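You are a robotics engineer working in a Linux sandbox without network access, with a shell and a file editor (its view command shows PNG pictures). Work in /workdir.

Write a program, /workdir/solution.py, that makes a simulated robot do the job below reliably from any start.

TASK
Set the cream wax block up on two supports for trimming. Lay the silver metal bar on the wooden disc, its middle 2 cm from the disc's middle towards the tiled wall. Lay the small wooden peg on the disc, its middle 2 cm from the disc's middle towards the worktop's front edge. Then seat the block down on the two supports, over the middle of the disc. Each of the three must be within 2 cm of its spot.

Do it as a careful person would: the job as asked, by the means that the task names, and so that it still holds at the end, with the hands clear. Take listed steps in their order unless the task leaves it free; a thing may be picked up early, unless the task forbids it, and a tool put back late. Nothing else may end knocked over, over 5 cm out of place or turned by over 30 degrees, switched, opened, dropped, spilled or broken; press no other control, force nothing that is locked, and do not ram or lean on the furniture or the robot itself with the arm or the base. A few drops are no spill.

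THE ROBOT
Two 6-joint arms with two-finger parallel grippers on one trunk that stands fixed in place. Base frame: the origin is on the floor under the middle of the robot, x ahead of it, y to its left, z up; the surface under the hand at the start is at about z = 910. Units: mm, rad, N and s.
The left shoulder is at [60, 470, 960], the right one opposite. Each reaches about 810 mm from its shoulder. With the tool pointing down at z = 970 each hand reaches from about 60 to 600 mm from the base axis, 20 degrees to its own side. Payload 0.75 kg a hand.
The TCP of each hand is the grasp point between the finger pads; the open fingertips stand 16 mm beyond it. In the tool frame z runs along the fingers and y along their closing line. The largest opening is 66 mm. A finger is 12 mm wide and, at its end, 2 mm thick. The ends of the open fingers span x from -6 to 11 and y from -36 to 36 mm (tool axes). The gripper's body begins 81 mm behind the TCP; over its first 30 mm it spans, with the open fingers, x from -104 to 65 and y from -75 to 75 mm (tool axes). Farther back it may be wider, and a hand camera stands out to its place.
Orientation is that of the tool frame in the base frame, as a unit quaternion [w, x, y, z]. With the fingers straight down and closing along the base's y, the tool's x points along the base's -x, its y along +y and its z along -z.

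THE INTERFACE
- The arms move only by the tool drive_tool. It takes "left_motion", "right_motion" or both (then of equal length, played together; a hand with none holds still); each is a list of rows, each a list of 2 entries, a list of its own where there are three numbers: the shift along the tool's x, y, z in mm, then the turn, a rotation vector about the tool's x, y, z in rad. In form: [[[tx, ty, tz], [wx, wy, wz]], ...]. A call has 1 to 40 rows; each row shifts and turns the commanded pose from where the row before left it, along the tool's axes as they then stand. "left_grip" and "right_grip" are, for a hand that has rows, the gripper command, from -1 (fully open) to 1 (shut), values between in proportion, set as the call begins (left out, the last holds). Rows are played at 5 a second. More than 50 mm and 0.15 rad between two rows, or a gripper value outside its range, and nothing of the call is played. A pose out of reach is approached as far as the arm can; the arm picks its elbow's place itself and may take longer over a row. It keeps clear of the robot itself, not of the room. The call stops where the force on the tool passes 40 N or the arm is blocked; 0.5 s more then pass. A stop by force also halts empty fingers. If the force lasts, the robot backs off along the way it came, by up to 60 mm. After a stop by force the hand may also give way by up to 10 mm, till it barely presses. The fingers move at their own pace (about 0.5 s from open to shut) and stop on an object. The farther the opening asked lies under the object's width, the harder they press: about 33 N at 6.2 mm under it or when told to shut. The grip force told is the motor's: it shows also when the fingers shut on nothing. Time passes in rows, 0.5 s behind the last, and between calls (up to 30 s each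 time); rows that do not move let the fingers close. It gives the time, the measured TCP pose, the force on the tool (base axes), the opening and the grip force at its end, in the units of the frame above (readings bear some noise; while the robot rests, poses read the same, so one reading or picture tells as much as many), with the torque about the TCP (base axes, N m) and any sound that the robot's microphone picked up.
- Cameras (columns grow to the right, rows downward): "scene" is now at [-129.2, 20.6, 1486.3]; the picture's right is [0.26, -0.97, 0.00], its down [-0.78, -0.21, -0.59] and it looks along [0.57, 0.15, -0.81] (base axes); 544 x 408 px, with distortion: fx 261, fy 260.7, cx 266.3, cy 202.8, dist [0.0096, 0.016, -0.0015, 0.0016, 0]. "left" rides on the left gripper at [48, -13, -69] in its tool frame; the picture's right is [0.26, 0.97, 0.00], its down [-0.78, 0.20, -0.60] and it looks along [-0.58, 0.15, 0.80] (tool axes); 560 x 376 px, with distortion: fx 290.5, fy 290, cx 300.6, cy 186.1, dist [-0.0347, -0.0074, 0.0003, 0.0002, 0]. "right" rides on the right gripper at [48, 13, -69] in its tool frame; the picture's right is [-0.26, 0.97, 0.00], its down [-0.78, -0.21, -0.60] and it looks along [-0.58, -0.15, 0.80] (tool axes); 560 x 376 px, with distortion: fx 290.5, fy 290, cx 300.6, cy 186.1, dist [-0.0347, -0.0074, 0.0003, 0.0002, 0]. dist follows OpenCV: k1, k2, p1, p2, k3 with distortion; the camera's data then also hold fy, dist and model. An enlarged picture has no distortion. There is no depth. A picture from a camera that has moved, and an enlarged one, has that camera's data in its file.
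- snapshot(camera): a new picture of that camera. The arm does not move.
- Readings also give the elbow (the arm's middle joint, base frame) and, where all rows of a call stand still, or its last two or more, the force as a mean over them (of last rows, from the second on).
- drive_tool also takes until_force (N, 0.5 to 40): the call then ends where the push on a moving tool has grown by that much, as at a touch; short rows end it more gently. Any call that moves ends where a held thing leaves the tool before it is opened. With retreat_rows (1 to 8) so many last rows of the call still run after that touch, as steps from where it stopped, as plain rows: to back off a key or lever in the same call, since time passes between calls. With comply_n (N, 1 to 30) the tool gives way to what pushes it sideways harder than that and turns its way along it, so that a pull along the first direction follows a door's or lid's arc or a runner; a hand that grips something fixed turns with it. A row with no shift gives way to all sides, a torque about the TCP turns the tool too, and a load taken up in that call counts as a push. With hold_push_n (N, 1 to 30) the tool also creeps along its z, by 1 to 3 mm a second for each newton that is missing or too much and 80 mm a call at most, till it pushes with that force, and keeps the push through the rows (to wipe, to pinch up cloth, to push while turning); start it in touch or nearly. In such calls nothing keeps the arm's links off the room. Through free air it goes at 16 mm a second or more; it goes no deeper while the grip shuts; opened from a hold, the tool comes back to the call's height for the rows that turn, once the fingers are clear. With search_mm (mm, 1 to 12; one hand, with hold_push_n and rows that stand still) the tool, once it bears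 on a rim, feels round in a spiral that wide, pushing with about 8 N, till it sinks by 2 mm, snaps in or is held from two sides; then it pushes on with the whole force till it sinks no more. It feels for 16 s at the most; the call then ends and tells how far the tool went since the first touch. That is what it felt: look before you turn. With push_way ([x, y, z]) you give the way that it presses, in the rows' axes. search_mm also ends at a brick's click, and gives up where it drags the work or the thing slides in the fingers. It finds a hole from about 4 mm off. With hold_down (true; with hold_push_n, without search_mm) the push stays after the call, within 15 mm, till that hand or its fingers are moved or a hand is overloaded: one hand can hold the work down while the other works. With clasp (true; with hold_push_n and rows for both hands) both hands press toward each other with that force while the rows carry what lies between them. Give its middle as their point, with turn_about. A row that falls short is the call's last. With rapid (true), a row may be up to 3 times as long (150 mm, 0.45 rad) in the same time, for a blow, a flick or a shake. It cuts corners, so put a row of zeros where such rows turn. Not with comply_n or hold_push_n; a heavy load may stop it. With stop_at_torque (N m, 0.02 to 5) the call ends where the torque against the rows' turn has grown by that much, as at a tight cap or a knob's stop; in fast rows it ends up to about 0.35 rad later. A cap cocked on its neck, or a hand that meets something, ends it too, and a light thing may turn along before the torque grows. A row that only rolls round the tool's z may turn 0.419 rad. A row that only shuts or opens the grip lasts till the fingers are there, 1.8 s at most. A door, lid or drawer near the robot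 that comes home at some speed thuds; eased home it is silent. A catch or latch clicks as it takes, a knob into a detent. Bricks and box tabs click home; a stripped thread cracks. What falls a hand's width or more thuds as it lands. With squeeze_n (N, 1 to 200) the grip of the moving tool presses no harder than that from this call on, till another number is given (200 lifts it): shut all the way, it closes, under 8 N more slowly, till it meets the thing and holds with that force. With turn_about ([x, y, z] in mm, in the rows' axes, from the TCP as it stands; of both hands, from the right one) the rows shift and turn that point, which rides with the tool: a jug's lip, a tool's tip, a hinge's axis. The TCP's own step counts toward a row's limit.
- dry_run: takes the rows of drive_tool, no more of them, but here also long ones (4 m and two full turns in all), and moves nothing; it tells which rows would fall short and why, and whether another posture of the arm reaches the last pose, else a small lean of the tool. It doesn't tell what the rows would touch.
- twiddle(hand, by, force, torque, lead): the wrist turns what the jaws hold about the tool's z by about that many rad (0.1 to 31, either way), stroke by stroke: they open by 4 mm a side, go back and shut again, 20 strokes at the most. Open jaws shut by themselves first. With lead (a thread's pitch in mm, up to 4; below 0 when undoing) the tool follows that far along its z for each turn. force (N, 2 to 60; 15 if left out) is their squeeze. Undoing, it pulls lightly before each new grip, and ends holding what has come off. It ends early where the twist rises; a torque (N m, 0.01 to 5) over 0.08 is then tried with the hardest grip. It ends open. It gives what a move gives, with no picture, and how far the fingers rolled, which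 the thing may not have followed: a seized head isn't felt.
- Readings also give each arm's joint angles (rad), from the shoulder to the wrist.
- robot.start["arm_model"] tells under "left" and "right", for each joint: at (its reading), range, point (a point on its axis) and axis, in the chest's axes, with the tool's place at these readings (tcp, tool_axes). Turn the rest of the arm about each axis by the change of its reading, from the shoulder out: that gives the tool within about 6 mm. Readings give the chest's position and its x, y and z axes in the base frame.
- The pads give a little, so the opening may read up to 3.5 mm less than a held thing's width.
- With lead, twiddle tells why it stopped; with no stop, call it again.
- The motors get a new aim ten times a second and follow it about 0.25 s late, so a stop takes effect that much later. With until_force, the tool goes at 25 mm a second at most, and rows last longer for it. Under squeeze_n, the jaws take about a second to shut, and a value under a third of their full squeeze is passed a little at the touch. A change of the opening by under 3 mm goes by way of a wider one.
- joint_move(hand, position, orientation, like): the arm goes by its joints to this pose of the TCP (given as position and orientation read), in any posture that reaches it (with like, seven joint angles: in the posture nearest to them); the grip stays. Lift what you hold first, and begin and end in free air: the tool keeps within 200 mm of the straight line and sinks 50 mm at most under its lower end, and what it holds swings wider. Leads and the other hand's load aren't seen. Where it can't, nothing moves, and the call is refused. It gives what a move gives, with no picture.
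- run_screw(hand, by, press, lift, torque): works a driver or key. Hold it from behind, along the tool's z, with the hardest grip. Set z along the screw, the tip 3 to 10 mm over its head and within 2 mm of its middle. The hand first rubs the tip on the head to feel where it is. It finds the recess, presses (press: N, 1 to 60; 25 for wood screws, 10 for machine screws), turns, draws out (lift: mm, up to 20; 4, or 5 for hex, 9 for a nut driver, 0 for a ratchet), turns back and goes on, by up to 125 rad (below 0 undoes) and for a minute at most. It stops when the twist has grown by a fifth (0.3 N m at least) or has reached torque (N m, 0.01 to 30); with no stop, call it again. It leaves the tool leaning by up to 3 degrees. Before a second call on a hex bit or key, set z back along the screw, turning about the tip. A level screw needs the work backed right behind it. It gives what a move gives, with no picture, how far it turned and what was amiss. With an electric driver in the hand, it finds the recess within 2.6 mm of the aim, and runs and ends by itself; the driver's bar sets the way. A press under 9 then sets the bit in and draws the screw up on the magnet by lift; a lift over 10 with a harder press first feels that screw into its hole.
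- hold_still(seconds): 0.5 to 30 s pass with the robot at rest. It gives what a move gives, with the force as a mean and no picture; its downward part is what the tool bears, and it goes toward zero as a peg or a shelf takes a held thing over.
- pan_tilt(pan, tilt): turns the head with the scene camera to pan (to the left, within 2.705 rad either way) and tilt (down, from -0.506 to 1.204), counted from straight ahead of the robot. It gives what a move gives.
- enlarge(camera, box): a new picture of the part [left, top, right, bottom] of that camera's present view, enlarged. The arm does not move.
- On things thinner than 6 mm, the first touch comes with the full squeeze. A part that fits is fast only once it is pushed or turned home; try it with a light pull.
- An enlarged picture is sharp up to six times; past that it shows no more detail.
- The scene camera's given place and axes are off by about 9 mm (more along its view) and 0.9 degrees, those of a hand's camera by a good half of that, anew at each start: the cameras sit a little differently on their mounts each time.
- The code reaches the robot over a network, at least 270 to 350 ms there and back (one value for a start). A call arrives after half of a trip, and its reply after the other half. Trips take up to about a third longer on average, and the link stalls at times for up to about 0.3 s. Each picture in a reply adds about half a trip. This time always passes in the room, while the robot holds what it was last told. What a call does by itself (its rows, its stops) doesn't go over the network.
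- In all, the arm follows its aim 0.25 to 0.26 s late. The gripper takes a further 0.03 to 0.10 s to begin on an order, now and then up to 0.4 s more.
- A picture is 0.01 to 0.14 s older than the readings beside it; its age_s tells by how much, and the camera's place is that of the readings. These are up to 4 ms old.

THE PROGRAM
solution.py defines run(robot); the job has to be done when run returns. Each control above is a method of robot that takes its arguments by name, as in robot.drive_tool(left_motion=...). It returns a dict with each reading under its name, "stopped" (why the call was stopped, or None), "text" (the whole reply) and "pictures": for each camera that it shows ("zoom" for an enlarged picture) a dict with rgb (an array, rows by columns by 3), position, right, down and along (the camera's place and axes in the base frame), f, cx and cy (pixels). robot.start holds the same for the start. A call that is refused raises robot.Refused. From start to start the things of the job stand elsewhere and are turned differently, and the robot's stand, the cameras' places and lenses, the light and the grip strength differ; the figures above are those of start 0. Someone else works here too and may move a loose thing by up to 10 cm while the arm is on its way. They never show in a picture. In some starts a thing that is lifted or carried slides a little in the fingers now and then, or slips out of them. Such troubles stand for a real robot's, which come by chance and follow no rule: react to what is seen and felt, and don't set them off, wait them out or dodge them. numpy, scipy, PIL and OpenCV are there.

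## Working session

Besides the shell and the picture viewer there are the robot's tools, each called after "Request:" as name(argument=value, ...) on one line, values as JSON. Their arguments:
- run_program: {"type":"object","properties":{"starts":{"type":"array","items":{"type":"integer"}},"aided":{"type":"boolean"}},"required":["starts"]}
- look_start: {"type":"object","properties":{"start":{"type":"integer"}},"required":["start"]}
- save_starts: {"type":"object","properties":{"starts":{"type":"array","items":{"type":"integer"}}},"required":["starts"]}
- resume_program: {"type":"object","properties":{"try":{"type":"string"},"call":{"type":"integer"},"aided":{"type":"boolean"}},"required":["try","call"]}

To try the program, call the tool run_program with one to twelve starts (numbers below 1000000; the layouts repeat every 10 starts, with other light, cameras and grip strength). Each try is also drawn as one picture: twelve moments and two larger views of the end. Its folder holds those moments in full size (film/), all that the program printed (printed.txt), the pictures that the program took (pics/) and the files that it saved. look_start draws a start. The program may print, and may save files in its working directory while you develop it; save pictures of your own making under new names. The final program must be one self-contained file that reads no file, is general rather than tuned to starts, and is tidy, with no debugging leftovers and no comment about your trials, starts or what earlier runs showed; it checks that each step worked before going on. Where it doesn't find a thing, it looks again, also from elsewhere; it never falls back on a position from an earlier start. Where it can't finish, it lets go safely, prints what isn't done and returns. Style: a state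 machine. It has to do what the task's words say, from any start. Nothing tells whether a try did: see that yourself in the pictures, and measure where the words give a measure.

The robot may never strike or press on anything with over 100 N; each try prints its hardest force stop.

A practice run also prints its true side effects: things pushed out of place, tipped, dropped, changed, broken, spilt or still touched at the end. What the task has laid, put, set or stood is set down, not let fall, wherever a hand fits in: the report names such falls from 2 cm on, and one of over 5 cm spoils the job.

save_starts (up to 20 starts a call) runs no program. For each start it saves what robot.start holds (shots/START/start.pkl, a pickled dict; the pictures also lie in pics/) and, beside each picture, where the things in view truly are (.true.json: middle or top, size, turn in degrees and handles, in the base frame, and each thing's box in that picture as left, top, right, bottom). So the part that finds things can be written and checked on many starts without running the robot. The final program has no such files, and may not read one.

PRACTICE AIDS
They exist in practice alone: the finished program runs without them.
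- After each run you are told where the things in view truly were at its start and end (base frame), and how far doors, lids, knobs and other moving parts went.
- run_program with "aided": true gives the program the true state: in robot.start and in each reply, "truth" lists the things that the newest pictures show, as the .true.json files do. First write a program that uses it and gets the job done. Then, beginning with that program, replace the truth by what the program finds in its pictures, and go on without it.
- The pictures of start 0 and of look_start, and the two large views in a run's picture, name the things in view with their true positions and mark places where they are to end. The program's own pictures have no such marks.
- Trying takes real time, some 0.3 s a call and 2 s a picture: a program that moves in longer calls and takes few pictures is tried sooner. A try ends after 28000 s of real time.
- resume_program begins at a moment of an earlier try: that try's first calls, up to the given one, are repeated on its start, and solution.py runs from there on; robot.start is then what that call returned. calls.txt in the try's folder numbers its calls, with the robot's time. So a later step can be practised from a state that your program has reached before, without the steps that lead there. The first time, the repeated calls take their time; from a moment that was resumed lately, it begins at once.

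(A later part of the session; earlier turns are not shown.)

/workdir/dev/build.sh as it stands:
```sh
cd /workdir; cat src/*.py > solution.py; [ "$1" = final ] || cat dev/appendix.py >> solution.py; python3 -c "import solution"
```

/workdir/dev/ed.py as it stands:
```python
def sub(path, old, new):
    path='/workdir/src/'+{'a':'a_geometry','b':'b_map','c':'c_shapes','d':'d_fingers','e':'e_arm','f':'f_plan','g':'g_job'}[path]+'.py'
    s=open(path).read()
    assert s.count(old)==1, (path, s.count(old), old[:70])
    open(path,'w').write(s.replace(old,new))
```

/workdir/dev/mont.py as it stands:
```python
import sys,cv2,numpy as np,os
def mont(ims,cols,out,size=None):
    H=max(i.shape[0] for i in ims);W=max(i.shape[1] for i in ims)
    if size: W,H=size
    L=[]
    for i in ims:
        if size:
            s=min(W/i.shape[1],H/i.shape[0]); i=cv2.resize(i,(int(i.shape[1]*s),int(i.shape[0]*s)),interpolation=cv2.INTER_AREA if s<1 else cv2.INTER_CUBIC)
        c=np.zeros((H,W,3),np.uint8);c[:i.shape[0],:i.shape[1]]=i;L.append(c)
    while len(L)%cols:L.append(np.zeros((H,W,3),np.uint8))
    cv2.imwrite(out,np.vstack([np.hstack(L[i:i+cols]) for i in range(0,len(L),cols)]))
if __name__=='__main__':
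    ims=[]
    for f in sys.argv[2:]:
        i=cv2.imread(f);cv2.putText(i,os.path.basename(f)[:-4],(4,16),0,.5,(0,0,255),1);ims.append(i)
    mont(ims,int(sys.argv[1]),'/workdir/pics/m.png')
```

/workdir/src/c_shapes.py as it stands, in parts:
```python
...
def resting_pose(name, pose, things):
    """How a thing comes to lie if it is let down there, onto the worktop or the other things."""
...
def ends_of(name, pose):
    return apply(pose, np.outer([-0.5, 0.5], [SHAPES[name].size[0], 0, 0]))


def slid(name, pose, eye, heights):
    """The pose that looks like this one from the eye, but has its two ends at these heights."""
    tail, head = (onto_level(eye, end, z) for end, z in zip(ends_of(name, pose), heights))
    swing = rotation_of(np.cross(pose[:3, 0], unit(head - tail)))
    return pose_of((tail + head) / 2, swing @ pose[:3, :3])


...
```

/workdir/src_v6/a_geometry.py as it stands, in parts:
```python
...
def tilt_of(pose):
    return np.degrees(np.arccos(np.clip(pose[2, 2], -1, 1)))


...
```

```bash
cd /workdir; cat src/d_*.py src/e_*.py src/f_*.py
```

```text
# ---------------------------------------------------------------- the hand camera's mount

TIP = np.array([4.5, 0.0, 16.0])    # the middle between the fingertips, in the tool frame
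TIP_HALF_WIDTH = 5.0


def finger_outline(opening):
    """Points on the edges of both fingertips, and the way out of the finger (tool frame)."""
    points, normals = [], []
    for side in (-1, 1):
        near, far = (TIP + [x, side * opening / 2, 0] for x in (TIP_HALF_WIDTH, -TIP_HALF_WIDTH))
        for start, run, out in ((near, (3.6, side * 8.8, -18), (1, 0, 0.2)),
                                (near, far - near, (0, 0, 1)),
                                (far, (-6.3, side * 1.2, -18), (-1, 0, 0.3))):
            points += [start + share * np.array(run) for share in np.linspace(0.1, 0.9, 12)]
            normals += [out] * 12
    return np.array(points), np.array(normals, float)


def finger_zone(view, mount):
    """The part of a hand camera's picture in which the fingers can be: from their tips down."""
    (x0, y0), (x1, y1) = view.project(TIP + [[TIP_HALF_WIDTH + 1, y, 2] for y in (-20, 20)], mount)
    y, x = np.indices(view.robot.shape)
    return y > y0 + (x - x0) * (y1 - y0) / (x1 - x0)


def camera_mount(view, given, opening):
    """The hand camera's true pose in the tool frame, from where it sees the fingertips, or None."""
    points, normals = finger_outline(opening)
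    light = view.colour[..., 0]
    doubt = np.array([6, 6, 6, 0.007, 0.007, 0.007])

    def ways_out(mount):
        pixels = view.project(points, mount)
        along = unit(np.gradient(pixels.reshape(6, 12, 2), axis=1).reshape(-1, 2))
        across = along[:, ::-1] * [1, -1]
        outward = view.project(points + normals, mount) - pixels
        return pixels, across * np.sign(np.sum(across * outward, axis=1))[:, None]

    def brightening(places, ways, gap):
        out = gap * ways[:, None]
        return sample(light, places + out) - sample(light, places - out)

    def solved(found, ways, weight, start):
        def misfit(step):
            gaps = np.sum((view.project(points, nudged(given, step)) - found) * ways, axis=1)
            return np.r_[gaps * weight, step / doubt]
        return least_squares(misfit, start, x_scale=doubt, loss="soft_l1")

    found, ways = ways_out(given)
    shifts = np.array(list(itertools.product(range(-64, 65, 2), repeat=2)))
    for finger in (slice(0, 36), slice(36, 72)):
        rise = brightening(found[finger, None] + shifts, ways[finger], 3.0)
        found[finger] += shifts[np.clip(rise, 0, 0.8).sum(0).argmax()]
    fit = solved(found, ways, 1.0, np.zeros(6))
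    for reach in (5, 3):
        pixels, ways = ways_out(nudged(given, fit.x))
        offsets = np.linspace(-reach, reach, 25)
        rise = brightening(pixels[:, None] + ways[:, None] * offsets[:, None], ways, 1.0)
        clear = rise.max(1) > 0.15
        fit = solved(pixels + ways * offsets[rise.argmax(1), None], ways, clear, fit.x)
    return nudged(given, fit.x) if np.mean(clear & (np.abs(fit.fun[:-6]) < 1.5)) > 0.7 else None


# ---------------------------------------------------------------- the arms

FULL_OPENING = 66.0
FINGERS_DOWN = np.diag([-1.0, 1.0, -1.0])

# How far (rad) friction makes each joint trail its command, when its angle grows and when it falls.
# The shoulder's lag on the way up grows with the arm's stretch (per mm).
LAG_FORTH = np.array([0.002, 0.006, 0.010, 0.002, 0.003, 0.004])
LAG_BACK = np.array([0.002, 0.004, 0.010, 0.002, 0.008, 0.004])
LAG_BY_STRETCH = np.array([0, 5e-5, 0, 0, 0, 0])

# The readings are off by an offset in each joint, a shift and a turn.  These are the doubts about
# them at first, what is added from one look to the next, and the doubt about a pose that is seen.
OFFSET_DOUBT = np.repeat([0.015, 0.04, 15.0, 0.003], 3)
OFFSET_DRIFT = np.repeat([0.0, 0.0, 0.8, 0.002], 3)
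SIGHT_DOUBT = np.repeat([0.3, 0.001], 3)


class Interrupted(Exception):
    """A move ended early, or lost what it carried."""


def attitude(heading, lean=0.0, roll=0.0):
    """The tool pointing down, its camera facing the heading, its fingers leaning that way."""
    return turn("z", heading) @ turn("x", roll) @ turn("y", -lean) @ FINGERS_DOWN


def forearm_axes(joints):
    return rotation_of([0, 0, joints[0]]) @ rotation_of([0, joints[1] + joints[2], 0])


class Arm:
    """One arm.  Its poses are as the cameras have them, unless called 'read' or 'aim'."""

    def __init__(self, robot, name):
        self.robot, self.name = robot, name
        model = robot.start["arm_model"][name]
        _, shoulder, _, elbow, _, wrist, _ = np.array(model["point"])
        self.shoulder = shoulder + robot.start["chest position"]
        self.upper_arm, self.forearm, self.hand = np.linalg.norm(
            [elbow - shoulder, wrist - elbow, model["tcp"] - wrist], axis=1)
        self.ranges = np.array(model["range"])
        self.side = np.sign(self.shoulder[1])
        self.forget_offsets()
        self.take_readings(robot.start)
        self.stand_at_reading()
        self.given_mount = None
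        self.mount = None

    def take_readings(self, reply):
        w, x, y, z = reply[self.name + "_orientation"]
        rotation = Rotation.from_quat([x, y, z, w]).as_matrix()
        self.read = pose_of(reply[self.name + "_position"], rotation)
        self.opening = reply[self.name + "_width"]

    def stand_at_reading(self):
        self.aim = self.read        # the pose that the arm is to follow
        self.lead = np.zeros(6)     # how far each joint is commanded ahead of that
        self.command = self.read

    @property
    def pose(self):
        return self.as_seen(self.read)

    @property
    def rest_pose(self):
        return self.as_seen(pose_of(self.shoulder + [200, -10 * self.side, 140], attitude(0)))

    # -- the error of the readings

    def forget_offsets(self):
        self.offsets, self.covariance = np.zeros(12), np.diag(OFFSET_DOUBT ** 2)

    def error_slopes(self, pose):
        """How each of the offsets shifts and turns the hand at this pose."""
        joints, wrist = self.joints_at(pose), self.shoulder + self.wrist_from_shoulder(pose)
        forearm = forearm_axes(joints)
        _, hinge, along = forearm.T
        wrist_hinge = forearm @ rotation_of(UP * joints[3])[:, 1]
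        axes = np.array([UP, hinge, hinge, along, wrist_hinge, pose[:3, 2]])
        pivots = [self.shoulder] * 2 + [wrist - self.forearm * along] + [wrist] * 3
        return np.c_[np.c_[np.cross(axes, pose[:3, 3] - pivots), axes].T, np.eye(6)]

    def as_seen(self, read):
        return nudged(read, self.error_slopes(read) @ self.offsets)

    def as_read(self, pose):
        return nudged(pose, -self.error_slopes(shifted(pose, -self.offsets[6:9])) @ self.offsets)

    def learn(self, read, seen):
        """Updates the offsets, as a Kalman filter does, by a pose that was both read and seen."""
        slopes, covariance = self.error_slopes(read), self.covariance + np.diag(OFFSET_DRIFT ** 2)
        spread = slopes @ covariance @ slopes.T + np.diag(SIGHT_DOUBT ** 2)
        gain = covariance @ slopes.T @ np.linalg.inv(spread)
        self.offsets = self.offsets + gain @ step_between(self.as_seen(read), seen)
        self.covariance = covariance - gain @ spread @ gain.T

    # -- kinematics, of poses as they are read

    def wrist_from_shoulder(self, read):
        return read[:3, 3] - self.hand * read[:3, 2] - self.shoulder

    def spare_reach(self, read):
        return self.upper_arm + self.forearm - np.linalg.norm(self.wrist_from_shoulder(read))

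    def pulled_in(self, read, spare):
        """The pose, drawn level towards the shoulder till the arm has that much reach to spare."""
        wrist = self.wrist_from_shoulder(read)
        limit = np.sqrt((self.upper_arm + self.forearm - spare) ** 2 - wrist[2] ** 2)
        return shifted(read, wrist * [1, 1, 0] * min(limit / np.hypot(*wrist[:2]) - 1, 0))

    def joints_at(self, read):
        """The arm's bearing and the angles of the upper arm (from upright), elbow and wrist."""
        wrist = self.wrist_from_shoulder(read)
        span, links = np.linalg.norm(wrist), np.array([self.upper_arm, self.forearm])
        cosines = (span ** 2 + links ** 2 - links[::-1] ** 2) / (2 * span * links)
        bends, bearing = np.arccos(np.clip(cosines, -1, 1)), np.arctan2(wrist[1], wrist[0])
        joints = [bearing, np.arccos(wrist[2] / span) - bends[0], bends.sum()]
        m = forearm_axes(joints).T @ read[:3, :3]
        return np.r_[joints, np.arctan2(m[1, 2], m[0, 2]), np.arccos(np.clip(m[2, 2], -1, 1)),
                     np.arctan2(m[2, 1], -m[2, 0])]

    def pose_at(self, joints):
        upper_arm = Rotation.from_euler("ZY", joints[:2]).apply(UP * self.upper_arm)
        forearm = forearm_axes(joints)
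        tool = forearm @ Rotation.from_euler("ZYZ", joints[3:]).as_matrix()
        wrist = self.shoulder + upper_arm + self.forearm * forearm[:, 2]
        return pose_of(wrist + self.hand * tool[:, 2], tool)

    def between(self, start, end, shares):
        """Poses on a straight line.  The hand turns the way round that its wrist allows."""
        ends = []
        for pose in (start, end):
            rotation = Rotation.from_matrix(pose[:3, :3] @ FINGERS_DOWN)
            heading, roll, pitch = rotation.as_euler("ZXY", degrees=True)
            wrist = self.wrist_from_shoulder(pose)
            outward = np.degrees(np.arctan2(wrist[1], wrist[0]))
            heading = outward + (heading - outward + 180) % 360 - 180
            ends.append(np.r_[pose[:3, 3], heading, -pitch, roll])
        mixes = [ends[0] + share * (ends[1] - ends[0]) for share in shares]
        return [pose_of(mix[:3], attitude(*mix[3:])) for mix in mixes]

    # -- moving

    def commands_for(self, aims):
        """Poses to command, one a row, that lead each joint by its lag along these aims."""
        aims, commands = [self.aim] + aims, [self.command]
        track = np.array([self.joints_at(aim) for aim in aims])
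        for aim, joints, ahead in zip(aims, track, np.diff(track, axis=0, append=track[-1:])):
            back = LAG_BACK + LAG_BY_STRETCH * np.linalg.norm(aim[:3, 3] - self.shoulder)
            self.lead = np.clip(self.lead + 30 * ahead, -back, LAG_FORTH)
            command = self.pose_at(joints + self.lead)
            step = step_between(commands[-1], command)
            rows = 1 + int(max(np.linalg.norm(step[:3]) / 48, np.linalg.norm(step[3:]) / 0.14))
            commands += self.between(commands[-1], command, np.linspace(0, 1, rows + 1)[1:])
        return commands[1:]

    def play(self, aims, opening=None):
        """Drives along these aims, about one a row."""
        commands = self.commands_for(aims)
        for first in range(0, len(commands), 40):
            chunk = commands[first:first + 40]
            steps = [inverse(a) @ b for a, b in zip([self.command] + chunk, chunk)]
            rows = [[step[:3, 3].tolist(), vector_of(step[:3, :3]).tolist()] for step in steps]
            order = {self.name + "_motion": rows}
            if opening is not None:
                order[self.name + "_grip"] = float(np.clip(1 - 2 * opening / FULL_OPENING, -1, 1))
            reply = self.robot.drive_tool(**order)
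            self.take_readings(reply)
            if reply["stopped"]:
                self.stand_at_reading()
                raise Interrupted(reply["stopped"])
            self.command = chunk[-1]
        self.aim = aims[-1]

    def glide(self, start, end, speed):
        """Aims that ease from one to the other at this top speed (mm/s)."""
        probe = step_between(*self.between(start, end, (0.45, 0.55))) * 10
        rows = 1.5 * max(np.linalg.norm(probe[:3]) * 5 / speed, np.linalg.norm(probe[3:]) / 0.13)
        time = np.linspace(0, 1, int(rows) + 2)[1:]
        eased = time ** 2 * (3 - 2 * time)
        return [self.pulled_in(aim, 2.5) for aim in self.between(start, end, eased)]

    def move(self, poses, speed=200.0, opening=None):
        """Passes through the poses, to within some millimetres."""
        aims = [self.aim]
        for pose in poses:
            aims += self.glide(aims[-1], self.as_read(pose), speed)
        self.play(aims[1:], opening)

    def close_in(self, pose, speed=60.0, opening=None):
        """Moves the aim by what the hand still lacks to this pose."""
        aim = nudged(self.aim, step_between(self.pose, pose))
        self.play(self.glide(self.aim, aim, speed), opening)

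    def line_up(self, pose, tolerance):
        """Corrects the hand till it is at the pose, within the tolerance across the fingers."""
        for _ in range(4):
            lack = pose[:3, 3] - self.pose[:3, 3]
            if abs(lack @ pose[:3, 1]) > tolerance or np.hypot(*lack[:2]) > 3 or abs(lack[2]) > 6:
                self.close_in(pose)

    def sink(self, depth):
        self.play(self.glide(self.aim, shifted(self.aim, -UP * depth), 30.0))

    def swing_up(self, height):
        """Lifts the hand by the shoulder alone, so that it leaves without a swerve."""
        joints = self.joints_at(self.aim)
        swing = np.eye(6)[1] * height / np.linalg.norm(self.aim[:3, 3] - self.shoulder)
        self.play([self.pose_at(joints - swing * share) for share in (0.15, 0.4, 0.7, 1)])

    def grip(self, opening):
        self.play([self.aim], opening)

    def read_again(self):
        self.take_readings(self.robot.hold_still(seconds=0.5))

    # -- seeing

    def look(self, worktop):
        """Takes a picture and corrects the hand's pose by it.  Gives the view and its matches."""
        if self.given_mount is None:
            self.read_again()
        view = View(self.robot.snapshot(camera=self.name)["pictures"][self.name])
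        if self.given_mount is None:
            self.given_mount = inverse(self.read) @ view.pose
        self.read = view.pose @ inverse(self.given_mount)
        if self.mount is None:
            self.mount = camera_mount(view, self.given_mount, self.opening)
        if self.mount is None:
            return view, None
        view.pose = self.pose @ self.mount
        matches = worktop.locate(view)
        view.robot *= finger_zone(view, self.mount)
        if matches is not None:
            self.learn(self.read, view.pose @ inverse(self.mount))
        return view, matches


# ---------------------------------------------------------------- planning

# Where the fingertips take each thing, best first: the place along it, the height over its
# underside and the opening beforehand.  The bar goes by a raised end, as its middle is too thin.
Hold = namedtuple("Hold", "place height opening cost")
HOLDS = {
    "bar": [Hold(-42, 4.5, 46, 0), Hold(42, 4.5, 46, 0.7), Hold(-45, 6, 32, 5), Hold(45, 6, 32, 6)],
    "peg": [Hold(0, 3.8, 34, 0), Hold(-15, 3.8, 34, 0.7), Hold(0, 5, 20, 5), Hold(-23, 5, 20, 6)],
    "block": [Hold(0, 5, FULL_OPENING, 0), Hold(-10, 5, FULL_OPENING, 0.7),
              Hold(0, 11, FULL_OPENING, 5)],
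    ON_EDGE: [Hold(0, 11, 0, 0)],
}
EASY_ROLL = {"bar": 7.0, "peg": 7.0, "block": 3.5, ON_EDGE: 7.0}    # degrees, at the pick-up
LEANS = (0, 8, 16, 22, 28, 34, 40, -10)
ROLLS = (0, 3, -3, 6, -6, 9, -9, 12, -12, 16, -16, 20, -20, 25, -25)
RELEASE_GAP = 10.0    # how much wider than the thing the fingers open to let go

Choice = namedtuple("Choice", "cost tool grip opening")
Transfer = namedtuple("Transfer", "cost arm pick place")
NO_CHOICE = Choice(np.inf, None, None, None)
NO_TRANSFER = Transfer(np.inf, None, None, None)

HAND_BODY = np.vstack([box_points((-35, 35), (-75, 75), (-112, -75)),     # the fingers' rail
                       box_points((-104, -50), (-27, 27), (-135, -85)),   # the bracket behind
                       box_points((45, 65), (-28, 28), (-100, -55)),      # the camera
                       box_points((-35, 35), (-45, 45), (-225, -130), 30)])
FOREARM = box_points((-45, 45), (-45, 45), (-180, 0), 45)
FINGER_SECTIONS = ((16, -1, 10, 2), (8, -3, 12, 6), (0, -6, 13, 9), (-10, -10, 16, 14),
                   (-22, -16, 20, 20), (-40, -25, 27, 24), (-60, -25, 27, 24))
FINGER = np.array([(x, y, z) for z, low, high, thickness in FINGER_SECTIONS
                   for x in (low, (low + high) / 2, high) for y in (0, thickness)])


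def hand_points(arm, tool, opening):
    """Points on the hand and the forearm's front half."""
    finger = FINGER + [0, opening / 2, 0]
    wrist = arm.shoulder + arm.wrist_from_shoulder(tool)
    forearm = pose_of(wrist, forearm_axes(arm.joints_at(tool)))
    return np.vstack([apply(tool, np.vstack([HAND_BODY, finger, finger * [1, -1, 1]])),
                      apply(forearm, FOREARM)])


def clearance(points, name, pose):
    """The least distance of the points from a thing; zero if one is in it or under it."""
    local, gaps = apply(inverse(pose), points), []
    for part in SHAPES[name].parts:
        if part.is_box:
            sideways = np.linalg.norm((local - np.clip(local, part.low, part.high))[:, :2], axis=1)
        else:
            radius = SHAPES[name].size[0] / 2
            sideways = np.maximum(np.linalg.norm(local[:, :2], axis=1) - radius, 0)
        gaps.append(np.hypot(sideways, np.maximum(local[:, 2] - part.high[2], 0)).min())
    return min(gaps)


def crowding(points, things):
    """The cost of coming this near to the things."""
    cost = 0.0
    for name, pose in things.items():
        least, ample = (12, 35) if name == "pitcher" else (0.5, 7)
        gap = clearance(points, name, pose)
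        cost += np.inf if gap < least else 4 * ramp(gap, ample, least) ** 2
    return cost


def posture_cost(arm, tool, opening, things):
    """The cost of holding the tool there: infinite where the arm cannot, or would hit something."""
    read = arm.as_read(tool)
    spare = arm.spare_reach(read)
    if spare < 9 or np.hypot(*arm.wrist_from_shoulder(read)[:2]) < 160:
        return np.inf
    angles = np.abs(arm.joints_at(read)[3:])
    if np.any(angles > arm.ranges[4:, 1] - [0.4, 0.1, 0.4]):
        return np.inf
    return (5 * ramp(spare, 50, 9) ** 2 + (angles[2] / 1.8) ** 4
            + crowding(hand_points(arm, tool, opening), things))


def grips_on(name):
    """The ways to hold a thing: each one's cost, the tool in the thing's frame, and the opening."""
    for hold, lean in itertools.product(HOLDS[name], LEANS):
        rotation, slant = attitude(0, lean), np.radians(lean)
        tip = [hold.place + 3 * np.tan(slant), 0, hold.height + TIP_HALF_WIDTH * abs(np.sin(slant))]
        yield hold.cost + (lean / 25) ** 2, pose_of(tip - rotation @ TIP, rotation), hold.opening


def best_tool_pose(arm, thing, grip, opening, easy_roll, low_width, things):
    """The cheapest way to have the hand at a thing's pose: from either end, rolled as need be.

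    A rolled hand is raised so that what spans 'low_width' does not dip into the ground.
    """
    best = NO_CHOICE
    for roll, heading in itertools.product(ROLLS, (0, 180)):
        cost = (roll / easy_roll) ** 2
        if cost >= min(best.cost, 12):
            break
        lift = UP * low_width / 2 * abs(np.sin(np.radians(roll)))
        tool = thing @ pose_of(lift, turn("z", heading) @ turn("x", roll)) @ grip
        cost += posture_cost(arm, tool, opening, things)
        if cost < best.cost:
            best = Choice(cost, tool, grip, opening)
    return best


def obstacles(things, name, pose):
    """The things to keep clear of while handling one: not itself, nor the disc that bears it."""
    harmless = (name, "disc") if pose[2, 3] > DISC_TOP - 4 else (name,)
    return {other: place for other, place in things.items() if other not in harmless}


def plan_pick(arm, name, pose, grip, opening, things):
    return best_tool_pose(arm, pose, grip, opening, EASY_ROLL[name], opening,
                          obstacles(things, name, pose))


def plan_place(arm, name, target, grip, things):
    width = SHAPES[name].size[1]
    return best_tool_pose(arm, target, grip, min(width + RELEASE_GAP, FULL_OPENING), 8.0, width,
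                          obstacles(things, name, target))


def plan_transfer(arms, name, start, target, things):
    """The cheapest arm and grip that take a thing from the start to the target in one go."""
    best = NO_TRANSFER
    for (cost, grip, opening), arm in itertools.product(grips_on(name), arms):
        if cost >= best.cost:
            continue
        put = plan_place(arm, name, target, grip, things)
        if cost + put.cost >= best.cost:
            continue
        pick = plan_pick(arm, name, start, grip, opening, things)
        if cost + put.cost + pick.cost < best.cost:
            best = Transfer(cost + put.cost + pick.cost, arm, pick, put)
    return best


def free_spots(name, near, bare, things):
    """Poses for a thing on bare worktop, clear of the others; the nearest to a point come first."""
    bare, needed = cKDTree(bare), footprint(name, margin=12, spacing=12)
    middles = level_grid(*WORK_AREA, 45.0, WORKTOP_Z).reshape(-1, 3)
    for middle in sorted(middles, key=lambda middle: np.linalg.norm(middle - near)):
        for yaw in (90, 45, 135, 0):
            pose = pose_of(middle, turn("z", yaw))
            points = apply(pose, needed)
            gaps = (clearance(points, other, things[other]) for other in things if other != name)
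            if bare.query(points)[0].max() < 15 and all(gap > 25 for gap in gaps):
                yield pose


def plan_relay(arms, name, target, bare, things):
    """The first leg of the cheapest way by a free spot: its transfer, the spot, both legs' cost."""
    start, best = things[name], (NO_TRANSFER, None, np.inf)
    between_arms = np.array([WORK_AREA[0][0] + 130, (start[1, 3] + target[1, 3]) / 4, WORKTOP_Z])
    for spot in itertools.islice(free_spots(name, between_arms, bare, things), 40):
        first = plan_transfer(arms, name, start, spot, things)
        if first.cost < best[2]:
            fixed = {other: things[other] for other in things if other not in STEPS}
            cost = first.cost + min(plan_transfer(arms, name, spot, target, fixed).cost, 30)
            best = min(best, (first, spot, cost), key=lambda option: option[2])
        if best[2] < 3:
            break
    return best


def route(arm, start, end, things):
    """Waypoints from the start to the end, swerving round the pitcher where it is in the way."""
    if "pitcher" not in things:
        return [end]
    pitcher = things["pitcher"]
    thirds = arm.between(start, end, (0.3, 0.7))
    options = [[end]] + [
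        [shifted(pose, away * unit((pose[:3, 3] - pitcher[:3, 3]) * [1, 1, 0]) + up * UP)
         for pose in thirds] + [end]
        for away, up in ((30, 0), (60, 0), (100, 0), (40, 50), (0, 120))]

    def gap(poses):
        return min(clearance(hand_points(arm, pose, FULL_OPENING), "pitcher", pitcher)
                   for pose in poses)

    enough = min(45, gap([start, end]) - 2)
    gaps = [gap([pose for a, b in zip([start] + option, option)
                 for pose in arm.between(a, b, np.linspace(0, 1, 12))]) for option in options]
    return options[int(np.argmax(np.minimum(gaps, enough)))]


# ---------------------------------------------------------------- where the things belong

STEPS = ("bar", "peg", "block")
SPOTS = {"bar": 20.0, "peg": -20.0, "block": 0.0}    # from the disc's middle towards the wall

# The supports' direction, and a small shift of the whole where the arms are short of room.
Setting = namedtuple("Setting", "yaw shift")


def spot_of(name, disc):
    return disc[:3, 3] * [1, 1, 0] + SPOTS[name] * TO_WALL + DISC_TOP * UP


def target_of(name, things, setting):
    """The pose to give a thing, with those of the earlier steps lying as they do.

    The block lies lengthwise on both raised ends of the bar.  Where the supports run
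    askew, each of the three gives way a little so that they stay in line.
    """
    spot = spot_of(name, things["disc"]) + setting.shift
    if name == "bar":
        rotation = turn("z", setting.yaw)
        out_of_line = rotation[:, 0] * (SPOTS[name] * TO_WALL @ rotation[:, 0])
        return pose_of(spot - out_of_line / 2, rotation)
    bar = levelled(things["bar"], DISC_TOP)
    if name == "peg":
        return bar @ pose_of(apply(inverse(bar), spot) * [0.65, 1, 0])
    (along, _, _), (_, across, _) = apply(inverse(bar), [spot, things["peg"][:3, 3]])
    over_gap = bar @ pose_of([np.clip(along, -2, 2), 0.55 * across, 0])
    return resting_pose(name, over_gap, {base: things[base] for base in ("disc", "bar", "peg")})


def choose_setting(arms, things):
    """Supports along the wall and right on their spots, or as near to that as the arms can work."""
    fixed = {name: pose for name, pose in things.items() if name not in STEPS}

    def cost(setting):
        total = ((setting.yaw - 90) / 10) ** 2 + (np.linalg.norm(setting.shift) / 4) ** 2
        built = dict(fixed)
        for name in STEPS:
            built[name] = target_of(name, built, setting)
            best = 30.0
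            for (own, grip, _), arm in itertools.product(grips_on(name), arms):
                if own < best:
                    best = min(best, own + plan_place(arm, name, built[name], grip, fixed).cost)
            total += best
        return total

    plain = min((Setting(yaw, np.zeros(3)) for yaw in range(60, 121, 5)), key=cost)
    shifts = [7 * turn("z", angle)[:, 0] for angle in range(0, 360, 45)]
    return min([plain] + [Setting(plain.yaw, shift) for shift in shifts], key=cost)
```

```bash
cd /workdir; cat src/g_*.py
```

```text
# ---------------------------------------------------------------- the head camera

class Head:
    """The scene camera, with the correction of its pose that the calibration finds."""

    def __init__(self, robot):
        self.robot = robot
        self.correction = np.eye(4)
        robot.pan_tilt(pan=0.05, tilt=0.8)
        self.wide = View(robot.snapshot(camera="scene")["pictures"]["scene"])

    def close_up(self, point, width):
        """An enlarged view, about that many mm wide at the point."""
        point = apply(inverse(self.correction), point)
        share = width * self.wide.scale_at(point) / self.wide.size[0]
        size = self.wide.size * np.clip(share, 1 / 6, 1)
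        corner = np.clip(self.wide.project(point) - size / 2, 0, self.wide.size - size)
        part = np.r_[corner, corner + size].astype(int).tolist()
        view = View(self.robot.enlarge(camera="scene", box=part)["pictures"]["zoom"])
        view.pose = self.correction @ view.pose
        return view

    def overview(self):
        return [self.close_up([x, y, WORKTOP_Z], 480) for x in (380, 640) for y in (-270, 50, 370)]

    def correct(self, move, views):
        self.correction = move @ self.correction
        for view in views:
            view.pose = move @ view.pose


# ---------------------------------------------------------------- a thing in the hand

def squared_grip(tool, thing):
    """The tool's pose in the frame of a thing that the fingers have centred and squared."""
    held = inverse(tool) @ thing
    up = unit(held[:3, 2] * [1, 0, 1])
    across = np.array([0.0, 1.0, 0.0])
    return inverse(pose_of(held[:3, 3] * [1, 0, 1], np.array([np.cross(across, up), across, up]).T))


def righted(grip, first_grip):
    """The grip on a thing that has swung, once setting it down has turned it back."""
    rotation = first_grip[:3, :3]
    return pose_of(apply(grip, TIP) - rotation @ TIP, rotation)


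def held_pose(name, views, tool, grip):
    """Where a held thing is: as it was gripped, unless the views show that it has slid or swung."""
    shape, gripped = SHAPES[name], tool @ inverse(grip)

    def belief(fit):
        slip = step_between(np.eye(4), inverse(gripped) @ fit.pose)
        surprise = 0.003 * np.linalg.norm(slip[:3]) + 0.3 * abs(slip[4])
        return rating_of(fit._replace(shown=1)) - surprise

    best = fit_shape(shape, views, gripped, {}, IN_HAND * [1, 1, 1, 1, 0.02, 1])
    for pitch, slide in itertools.product((0, 7, -7, 14, -14, 21, -21),
                                          ((0, 0, 0), (0, 0, -7), (9, 0, 0), (-9, 0, 0))):
        if belief(best) > 0.88:
            break
        swung = tool @ pose_of(TIP, turn("y", pitch)) @ pose_of(-TIP)
        guess = swung @ inverse(grip) @ pose_of(slide)
        best = max(best, fit_shape(shape, views, guess, {}, IN_HAND), key=belief)
    return best.pose if best.support > 0.84 and belief(best) > SEEN else gripped


# ---------------------------------------------------------------- the job

NEEDED = ("disc", "block", "bar", "peg")    # in the order in which they are looked for
TOLERANCE = 15.0   # how far from its spot a thing may be measured and still be left there
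LEEWAY = {"bar": 12.0, "peg": 11.0, "block": 7.0}    # from where they make a sound seat
CARRY_Z = 955.0    # of a carried thing's underside: low, yet clear of the others
HOVER = 48.0       # over the pick-up pose
MOST_VISITS = 16


class CannotFinish(Exception):
    pass


class Job:
    """The state machine: each state is a method that returns the next one."""

    def __init__(self, robot):
        self.robot = robot
        self.arms = [Arm(robot, "left"), Arm(robot, "right")]
        self.head = self.worktop = self.overview = self.setting = None
        self.bare = np.zeros((0, 3))    # points known to be bare worktop
        self.things = {}                # name: pose, of what lies about, as last seen
        self.laid = set()               # the things that were set down at their places
        self.arm = self.name = self.pick = self.place = None
        self.aside = None               # where the thing goes, if not to its place
        self.grip = None                # the tool in the held thing's frame
        self.rechecked = False          # whether its place was seen unhidden since the pick-up

    def run(self):
        state, visits = self.survey, Counter()
        try:
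            while state is not None:
                visits[state.__name__] += 1
                if visits[state.__name__] > MOST_VISITS:
                    raise CannotFinish(f"too many tries at '{state.__name__}'")
                try:
                    state = state()
                except (Interrupted, self.robot.Refused) as reason:
                    print(f"Stopped in '{state.__name__}': {reason}")
                    state = self.recover
        except (CannotFinish, np.linalg.LinAlgError, cv2.error) as reason:
            self.give_up(reason)

    # -- states: getting to know the scene

    def survey(self):
        """Takes the arms out of the view and maps the worktop."""
        for arm in self.arms:
            self.withdraw(arm)
        self.head = Head(self.robot)
        self.overview = self.head.overview()
        return self.calibrate

    def calibrate(self):
        """Levels the head camera by the hands' views, and gets its height from the disc's size."""
        rough, sightings = SpeckleMap(self.overview), []
        for arm in self.arms:
            for pose in self.lookouts(arm):
                arm.move([pose], opening=FULL_OPENING)
                view, matches = arm.look(rough)
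                if matches is not None:
                    sightings.append((arm, arm.read, (view, *matches)))
                    break
            else:
                raise CannotFinish(f"the {arm.name} hand cannot tell where it is")
            self.withdraw(arm)
        self.head.correct(levelling(self.overview[0].eye, [seen for _, _, seen in sightings]),
                          self.overview)
        disc = search("disc", self.overview, {}, height_doubt=20)
        if disc is not None:
            self.head.correct(pose_of(UP * (WORKTOP_Z - disc[2, 3])), self.overview)
        self.worktop = SpeckleMap(self.overview)
        for arm, read, (view, _, _) in sightings:
            self.note_bare(self.worktop.locate(view))
            arm.forget_offsets()
            arm.learn(read, view.pose @ inverse(arm.mount))
        return self.find

    def find(self):
        """Searches the worktop for every thing that is not where it was last seen."""
        views, self.overview = self.overview or self.head.overview(), None
        for name in NEEDED + ("pitcher",):
            if not (self.confirm(name, views) or self.seek(name, views)):
                self.things.pop(name, None)
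        return self.look_elsewhere if self.missing() else self.choose

    def look_elsewhere(self):
        """Searches for what is missing with the hand cameras, and once more with the head's."""
        for arm in self.arms:
            for pose in self.lookouts(arm):
                if self.missing():
                    arm.move([pose], opening=FULL_OPENING)
                    for view, name in itertools.product(self.look(arm), self.missing()):
                        self.seek(name, [view], cell=64)
            self.withdraw(arm)
        for name in self.missing():
            self.seek(name, self.head.overview(), cell=64)
        if self.missing():
            raise CannotFinish("not found: " + ", ".join(self.missing()))
        return self.choose

    # -- states: moving one thing

    def choose(self):
        """Picks the first step that is not done, and the arm and grip for it."""
        if not self.undone():
            print("Done: the block is seated on the bar and the peg.")
            return None
        name = self.name = self.undone()[0]
        if name == "bar":
            self.setting = choose_setting(self.arms, self.things)
        self.aside, self.rechecked = None, False
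        target = self.target()
        transfer = plan_transfer(self.arms, name, self.things[name], target, self.things)
        if self.under_block("bar") or self.under_block("peg"):
            blocker = "block"
        else:
            blocker = (self.in_the_way(target, 12)
                       or self.in_the_way(self.things[name], 1 if transfer.arm else 30))
        if blocker:
            self.name = blocker
            transfer, self.aside, _ = plan_relay(self.arms, blocker, target, self.bare, self.things)
        elif transfer.cost > 6:
            first_leg, spot, cost = plan_relay(self.arms, name, target, self.bare, self.things)
            if cost + 3 < transfer.cost and cost < 30:
                transfer, self.aside = first_leg, spot
        if transfer.arm is None:
            raise CannotFinish(f"no arm can move the {self.name}")
        _, self.arm, self.pick, self.place = transfer
        return self.approach

    def approach(self):
        """Brings the open hand over the thing and makes sure that it is still there."""
        arm, tool = self.arm, self.pick.tool
        back = (15 * tool[:3, 0] - HOVER * tool[:3, 2]) * [1, 1, 0]
        hover = min((shifted(tool, UP * HOVER + share * back) for share in (1, 0.5, 0)),
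                    key=lambda pose: crowding(hand_points(arm, pose, FULL_OPENING), self.things))
        arm.move(route(arm, arm.pose, shifted(hover, UP * 40), self.things) + [hover],
                 opening=FULL_OPENING)
        view = self.head.close_up(self.things[self.name][:3, 3], 300)
        hand_view = self.look(arm)
        if self.name == "bar" and hand_view:
            on_edge = edge_pose([view] + hand_view, self.things["bar"], self.others("bar"))
            if self.note("bar", on_edge):
                return self.lay_flat
        if not self.follow([view] + hand_view):
            return self.start_over(f"the {self.name} is not where it was")
        return self.grasp

    def lay_flat(self):
        """Nudges the upper rail of a bar on its edge, so that it lies down on its underside."""
        arm, pose = self.arm, self.things.pop("bar")
        at_rail = plan_transfer([arm], ON_EDGE, pose, pose, self.things).pick
        if at_rail is None:
            raise CannotFinish(f"no way to reach the {ON_EDGE}")
        across = 14 * pose[:3, 1]
        arm.close_in(shifted(at_rail.tool, across + UP * 22), opening=0)
        self.look(arm)
        arm.close_in(shifted(at_rail.tool, across), speed=40)
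        arm.close_in(shifted(at_rail.tool, -across), speed=20)
        return self.start_over("the bar stood on its edge")

    def grasp(self):
        """Lines the fingers up just over the thing, goes down round it and shuts them."""
        arm, (_, width, height) = self.arm, SHAPES[self.name].size
        arm.close_in(shifted(self.pick.tool, UP * (height + 7)), opening=self.pick.opening)
        hand_view = self.look(arm)
        if hand_view and not self.follow(hand_view):
            return self.start_over(f"the {self.name} is not under the hand")
        tool = self.pick.tool
        arm.line_up(shifted(tool, UP * (height + 7)), min(2.5, (self.pick.opening - width) / 6))
        arm.close_in(tool, speed=40)
        for slack in (1.0, 1.5, 2.0, 3.0):
            if arm.pose[2, 3] > tool[2, 3] + slack:
                arm.sink(min(arm.pose[2, 3] - tool[2, 3], 5))
        if arm.pose[2, 3] > tool[2, 3] + 5:
            return self.start_over(f"the fingers did not get down beside the {self.name}")
        self.grip = squared_grip(arm.pose, self.things.pop(self.name))
        self.laid.discard(self.name)
        arm.grip(0)
        return self.lift if self.holding() else self.start_over(f"the {self.name} was missed")

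    def lift(self):
        """Takes the thing up to the carrying height."""
        raised = self.aloft(self.arm.pose)
        if raised[2, 3] > self.arm.pose[2, 3] + 15:
            self.arm.swing_up(14)
        self.arm.move([raised], speed=80)
        self.check_hold()
        return self.carry

    def carry(self):
        """Takes the thing to over its place."""
        self.convey(self.place.tool)
        self.check_hold()
        return self.aim

    def aim(self):
        """Checks the place and how the thing sits in the fingers, and plans the last move."""
        arm, name = self.arm, self.name
        hand_view, _ = arm.look(self.worktop)
        view = self.head.close_up(self.place.tool[:3, 3], 320)
        held = held_pose(name, [view, hand_view], arm.pose, self.grip)
        self.grip = squared_grip(arm.pose, held)
        if not self.rechecked and any(self.seems_moved(base, view, held) for base in self.bases()):
            print(f"Looking again: the place for the {name} seems to have moved.")
            return self.rethink
        for grip in (self.grip, righted(self.grip, self.pick.grip)):
            self.place = plan_place(arm, name, self.target(), grip, self.things)
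            if self.place.tool is not None:
                break
        else:
            return self.rethink
        lack = step_between(arm.pose, self.place.tool)
        far_off = np.hypot(*lack[:2]) > 20 or np.linalg.norm(lack[3:]) > 0.2
        return self.carry if far_off else self.set_down

    def rethink(self):
        """Backs off, looks again, and finds a way to the thing's place, else to a free spot."""
        self.convey(self.pick.tool)
        views, self.rechecked = self.head.overview(), True
        found = all([self.confirm(base, views) or self.seek(base, views) for base in self.bases()])
        spots = free_spots(self.name, self.pick.tool[:3, 3], self.bare, self.things)
        if found and self.aside is None and self.undone()[0] == self.name:
            spots = itertools.chain([None], spots)
            if self.name == "bar":
                self.setting = choose_setting(self.arms, self.things)
        for self.aside in spots:
            self.place = plan_place(self.arm, self.name, self.target(), self.grip, self.things)
            if self.place.cost < 10:
                return self.carry
        raise CannotFinish(f"no way to set the {self.name} down")

    def set_down(self):
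        """Lowers the thing till it bears, lets go and withdraws."""
        self.lower(self.place.tool)
        held = self.arm.pose @ inverse(self.grip)
        self.things[self.name] = resting_pose(self.name, held, self.things)
        if self.aside is None:
            self.laid.add(self.name)
        self.clear_off()
        return self.check

    def check(self):
        """Looks at what was set down, and at what lies near it."""
        view = self.head.close_up(self.things[self.name][:3, 3], 300)
        near = [name for name in NEEDED if view.shows(view.project(self.things[name][:3, 3]), 90)]
        return self.choose if all([self.confirm(name, [view]) for name in near]) else self.find

    def recover(self):
        """Goes on after a move that went wrong."""
        if self.worktop is None:
            return self.survey
        if self.grip is not None and self.holding():
            return self.lift
        return self.start_over("the move went wrong")

    def start_over(self, reason):
        print(f"Looking again: {reason}.")
        self.clear_off()
        return self.find

    def give_up(self, reason):
        """Puts back what is in the hand, and withdraws."""
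        for _ in range(3):
            try:
                if self.grip is not None and self.holding():
                    self.convey(self.pick.tool)
                    self.lower(self.pick.tool)
                self.clear_off()
                break
            except (Interrupted, self.robot.Refused) as stop:
                print(f"Stopped while withdrawing: {stop}")
        left = ", ".join(f"the {name} is not in place" for name in self.undone())
        print(f"Not done ({reason}): {left}.")

    # -- what is where

    def missing(self):
        return [name for name in NEEDED if name not in self.things]

    def others(self, name):
        return {other: pose for other, pose in self.things.items() if other != name}

    def bases(self):
        """The things by which the held one is placed."""
        return ("disc",) + STEPS[:STEPS.index(self.name)] if self.aside is None else ()

    def confirm(self, name, views):
        """Whether views with the hands clear show the thing where it was, or the block on it."""
        if name not in self.things:
            return False
        pose = self.things[name]
        if blends_in(name, pose):
            return self.under_block(name) or self.note(name, peg_on_wood(views, pose[:3, 3], 12))
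        fit = fit_thing(name, views, pose, self.others(name), doubt_about(pose))
        return self.note(name, fit.pose) if rating_of(fit) > SEEN else self.under_block(name)

    def seek(self, name, views, cell=128):
        """Searches the work area for a thing; False if it is not there."""
        others = self.others(name)
        if name == "bar":    # the steel fittings beside the worktop can look like it
            poses = (search(form, views, others, cell) for form in (name, ON_EDGE))
            return self.note(name, next(filter(self.on_worktop, poses), None))
        pose = search(name, views, others, cell)
        found = self.note(name, pose)
        if name == "peg" and "disc" in others:
            if not found or clearance(pose[None, :3, 3], "disc", others["disc"]) < 15:
                found |= self.note(name, peg_on_wood(views, others["disc"][:3, 3], 55))
        return found

    def on_worktop(self, pose):
        """Whether there is a pose, within the stretch that the hands have seen to be worktop."""
        return pose is not None and np.all((pose[:3, 3] > self.bare.min(0) - 40)
                                           & (pose[:3, 3] < self.bare.max(0) + 40))

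    def note(self, name, pose):
        if pose is not None:
            self.things[name] = pose
        return pose is not None

    def under_block(self, name):
        """Whether the block, lying on something, covers or overshadows this support."""
        if name not in ("bar", "peg") or "block" not in self.things:
            return False
        block, points = self.things["block"], apply(self.things[name], footprint(name))
        return block[2, 3] > WORKTOP_Z + 4 and clearance(points, "block", block) < 15

    def seems_moved(self, name, view, held):
        """Whether a thing that is plain to see, past the held one, is no longer where it was."""
        pose = self.things[name]
        if blends_in(name, pose):
            return False
        fit = fit_shape(SHAPES[name], [view], pose, {**self.others(name), self.name: held})
        shift = np.linalg.norm(fit.pose[:3, 3] - pose[:3, 3])
        return fit.shown > 0.3 and (fit.support < 0.4 or fit.support > 0.8 and shift > 5)

    def look(self, arm):
        """A list with the hand camera's view, or an empty one if the view's pose is not sure."""
        view, matches = arm.look(self.worktop)
        self.note_bare(matches)
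        return [] if matches is None else [view]

    def note_bare(self, matches):
        if matches is not None:
            self.bare = np.vstack([self.bare, matches[1]])

    def is_done(self, name):
        """Whether a step holds, given that the earlier ones do."""
        if name not in self.laid or name not in self.things or "disc" not in self.things:
            return False
        pose = self.things[name]
        off_spot = pose[:3, 3] - spot_of(name, self.things["disc"])
        off = inverse(target_of(name, self.things, self.setting)) @ pose
        return (np.hypot(*off_spot[:2]) < TOLERANCE and np.linalg.norm(off[:3, 3]) < LEEWAY[name]
                and abs(half_turn(yaw_of(off))) < 20 and tilt_of(off) < 8)

    def undone(self):
        """The steps from the first one on that does not hold."""
        return list(itertools.dropwhile(self.is_done, STEPS))

    def target(self):
        return target_of(self.name, self.things, self.setting) if self.aside is None else self.aside

    def in_the_way(self, pose, room):
        """A thing of a later step that leaves this one less than that room at the pose, or None."""
        points = apply(pose, footprint(self.name))
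        for other in reversed(STEPS[STEPS.index(self.name) + 1:]):
            place = self.things[other]
            if clearance(points, other, place) < room and place[2, 3] > pose[2, 3] - 20:
                return other
        return None

    # -- pieces of moves

    @staticmethod
    def lookouts(arm):
        """Poses, well above everything, from which a hand camera overlooks the worktop."""
        return [arm.as_seen(pose_of([x, y * arm.side, 1085], attitude(heading * arm.side)))
                for x, y, heading in ((310, 170, -45), (300, 30, -20), (400, 200, -80))]

    def follow(self, views):
        """Refines the thing's pose and the pick-up with it; False if either fails."""
        name, pose = self.name, self.things.pop(self.name)
        fit = (fit_in_space if len(views) > 1 else fit_thing)(name, views, pose, self.things)
        if rating_of(fit) <= SEEN and not blends_in(name, pose):
            return False
        self.things[name] = fit.pose if rating_of(fit) > SEEN else pose
        pick = plan_pick(self.arm, name, self.things[name], self.pick.grip, self.pick.opening,
                         self.things)
        if pick.tool is None or np.linalg.norm(step_between(self.pick.tool, pick.tool)[3:]) > 0.8:
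            return False
        self.pick = pick
        return True

    def holding(self):
        return abs(self.arm.opening + 1 - SHAPES[self.name].size[1]) < 4.5

    def check_hold(self):
        if not self.holding():
            raise Interrupted(f"the {self.name} has slipped out")

    def aloft(self, tool):
        """The tool's pose, at the height for carrying the held thing."""
        underside = apply(tool @ inverse(self.grip), footprint(self.name))
        return shifted(tool, UP * (CARRY_Z - underside[:, 2].min()))

    def convey(self, tool):
        start = self.aloft(self.arm.pose)
        self.arm.move([start] + route(self.arm, start, self.aloft(tool), self.things), speed=130)

    def lower(self, tool):
        """Goes down to the pose, and on in short steps till the hand no longer follows."""
        arm, stalls = self.arm, 0
        arm.read_again()
        self.check_hold()
        arm.close_in(shifted(tool, UP * 13), speed=50)
        arm.line_up(shifted(tool, UP * 13), 2.0)
        self.check_hold()
        arm.close_in(shifted(tool, UP), speed=25)
        self.check_hold()
        for _ in range(10):
            before = arm.pose[2, 3]
            arm.sink(3)
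            stalls = stalls + 1 if before - arm.pose[2, 3] < 1.3 else 0
            if stalls >= (1 if arm.pose[2, 3] < tool[2, 3] + 3 else 4):
                break

    def clear_off(self):
        """Lets go, and takes the hands out of the way."""
        if self.grip is not None:
            self.grip = None
            self.arm.grip(max(self.arm.opening, SHAPES[self.name].size[1]) + RELEASE_GAP)
        for arm in self.arms:
            self.withdraw(arm)

    def withdraw(self, arm):
        if arm.pose[2, 3] < CARRY_Z + 15:
            arm.swing_up(36)
        if np.linalg.norm(arm.pose[:3, 3] - arm.rest_pose[:3, 3]) > 30:
            raised = shifted(arm.pose, UP * max(1050 - arm.pose[2, 3], 15))
            arm.move([raised] + route(arm, raised, arm.rest_pose, self.things), speed=230)


def run(robot):
    Job(robot).run()
```

```bash
cd /workdir; PYTHONPATH=dev python3 - <<'E'
from ed import sub
sub('c','''        if tilt_of(rest) > 1:
            heights = ends_of(name, rest)[:, 2] - rest[2, 3] + z
            rest = resting_pose(name, slid(name, pose, eye, heights), below)
        options.append((abs(rest[2, 3] - z), rest))
''','''        options.append((abs(rest[2, 3] - z), rest))
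        if tilt_of(rest) > 1:
            heights = ends_of(name, rest)[:, 2] - rest[2, 3] + z
            rest = resting_pose(name, slid(name, pose, eye, heights), below)
            options.append((abs(rest[2, 3] - z), rest))
''')
E
sh dev/build.sh; cd dev; export OMP_NUM_THREADS=1; time python3 t36.py 021_start70:132:block 013_start43:112:block 013_start48:136:block 021_start71:32:bar; cat lib.py | head -60
```

```text
021_start70:132:block ([546.0, 253.0, 935.0], 114.0, 18) [(138, 'choose', array([542., 254., 920.])), (138, 'approach', array([542., 254., 920.])), (141, 'grasp', array([540., 254., 922.]))]
    [543. 260.] 115 -> [534. 257. 919.] 13 [542. 254. 921.] yaw 112 pitch -19 roll -9 r 0.94 sh 1.00
    [545. 260.] 115 -> [536. 257. 919.] 13 [542. 254. 920.] yaw 111 pitch -19 roll -10 r 0.92 sh 1.00
    [545. 260.] 115 -> [534. 256. 919.] 13 [542. 254. 920.] yaw 111 pitch -19 roll -10 r 0.92 sh 1.00
    [545. 260.] 115 -> [534. 256. 919.] 13 [542. 254. 920.] yaw 111 pitch -19 roll -10 r 0.91 sh 1.00
013_start43:112:block ([398.0, 220.0, 931.0], 128.0, 11) [(118, 'choose', array([407., 204., 917.])), (118, 'approach', array([407., 204., 917.])), (121, 'grasp', array([408., 205., 917.]))]
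    [413. 210.] 135 -> [411. 210. 910.] 0 [412. 210. 910.] yaw 137 pitch -0 roll 0 r 0.80 sh 1.00
    [415. 210.] 135 -> [410. 208. 917.] 10 [407. 204. 917.] yaw 128 pitch -10 roll 2 r 1.00 sh 0.59
    [415. 210.] 135 -> [409. 208. 917.] 10 [407. 204. 917.] yaw 128 pitch -10 roll 2 r 1.00 sh 0.59
    [413. 210.] 135 -> [411. 210. 910.] 0 [412. 209. 910.] yaw 137 pitch -0 roll 0 r 0.77 sh 1.00
013_start48:136:block ([483.0, 185.0, 938.0], 131.0, 21) [(142, 'choose', array([496., 186., 925.])), (142, 'approach', array([496., 186., 925.])), (146, 'find', array([496., 186., 925.]))]
    [507. 196.] 140 -> [495. 192. 923.] 19 [496. 186. 925.] yaw 132 pitch -20 roll 2 r 0.99 sh 1.00
    [513. 194.] 150 -> [498. 190. 924.] 20 [496. 186. 925.] yaw 132 pitch -20 roll 2 r 0.99 sh 1.00
    [513. 194.] 150 -> [498. 190. 924.] 20 [496. 186. 925.] yaw 132 pitch -21 roll 2 r 0.99 sh 1.00
    [507. 196.] 140 -> [495. 192. 923.] 19 [496. 186. 925.] yaw 132 pitch -20 roll 2 r 0.98 sh 1.00
021_start71:32:bar ([622.0, 176.0, 925.0], 98.0, 171) [(38, 'choose', array([611., 172., 924.])), (38, 'approach', array([611., 172., 924.])), (42, 'find', array([611., 172., 924.]))]
    [633. 176.] 85 -> [623. 173. 919.] 9 [625. 176. 919.] yaw 99 pitch 10 roll -2 r 0.93 sh 1.00
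    [639. 178.] 85 -> [626. 174. 919.] 9 [625. 176. 919.] yaw 99 pitch 10 roll -2 r 0.93 sh 1.00
    [639. 178.] 85 -> [629. 175. 919.] 9 [625. 176. 919.] yaw 99 pitch 10 roll -1 r 0.93 sh 1.00
    [639. 178.] 85 -> [629. 175. 919.] 9 [626. 176. 919.] yaw 99 pitch 10 roll -1 r 0.91 sh 0.89
import glob,pickle,sys,time
import numpy as np
np.set_printoptions(precision=1,suppress=True,linewidth=170)
sys.path.insert(0,'/workdir/dev')
from mont import mont
from base import q2R
for f in sorted(glob.glob('/workdir/src/*.py')): exec(compile(open(f).read(),f,'exec'))
def pic(r): return list(r['pictures'].values())[0]
def draw(rgb,view,items,k=2,crop=None):
    im=cv2.resize(rgb[:,:,::-1],None,fx=k,fy=k,interpolation=cv2.INTER_CUBIC)
    for sh,pose in items:
        P=view.project(apply(pose,outline(sh,pose,view.eye,2.5)[0]))
        for u in P: cv2.circle(im,(int((u[0]+.5)*k),int((u[1]+.5)*k)),1,(0,0,255),-1)
    if crop:
        c=((P.max(0)+P.min(0))/2*k).astype(int);x=max(c[0]-crop[0]//2,0);y=max(c[1]-crop[1]//2,0);im=im[y:y+crop[1],x:x+crop[0]]
    return im
def cases(pattern):
    for d in sorted(glob.glob('/workdir/runs/'+pattern+'/fits.pkl')):
        d=d[:-9];log=pickle.load(open(d+'/log.pkl','rb'))
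        for i,n,who,vs,(start,a,k),f in pickle.load(open(d+'/fits.pkl','rb')):
            def views(vs=vs):
                out=[]
                for c,p in vs:
                    v=View(pic(log[c][2]));v.pose=p;v.rgb=pic(log[c][2])['rgb'];out.append(v)
                return out
            yield d.split('/')[-1],i,n,who,views,start,a,f
class Rec:
    def __init__(s,run):
        d='/workdir/runs/'+run;s.log=pickle.load(open(d+'/log.pkl','rb'));s.__dict__.update(pickle.load(open(d+'/states.pkl','rb')))
    def view(s,i):
        cam,p=list(s.log[i][2]['pictures'].items())[0];v=View(p);v.pose=s.poses[i];v.rgb=p['rgb']
        if cam in s.mounts: v.robot*=finger_zone(v,s.mounts[cam])
        return v
    def truth(s,i,key):
        for j in range(i,-1,-1):
            for t in s.log[j][2].get('truth',[]):
                if key in t['name']: return t['centre'],t['yaw'],t.get('tilt')
real	0m22.130s
user	0m21.683s
sys	0m0.332s
```

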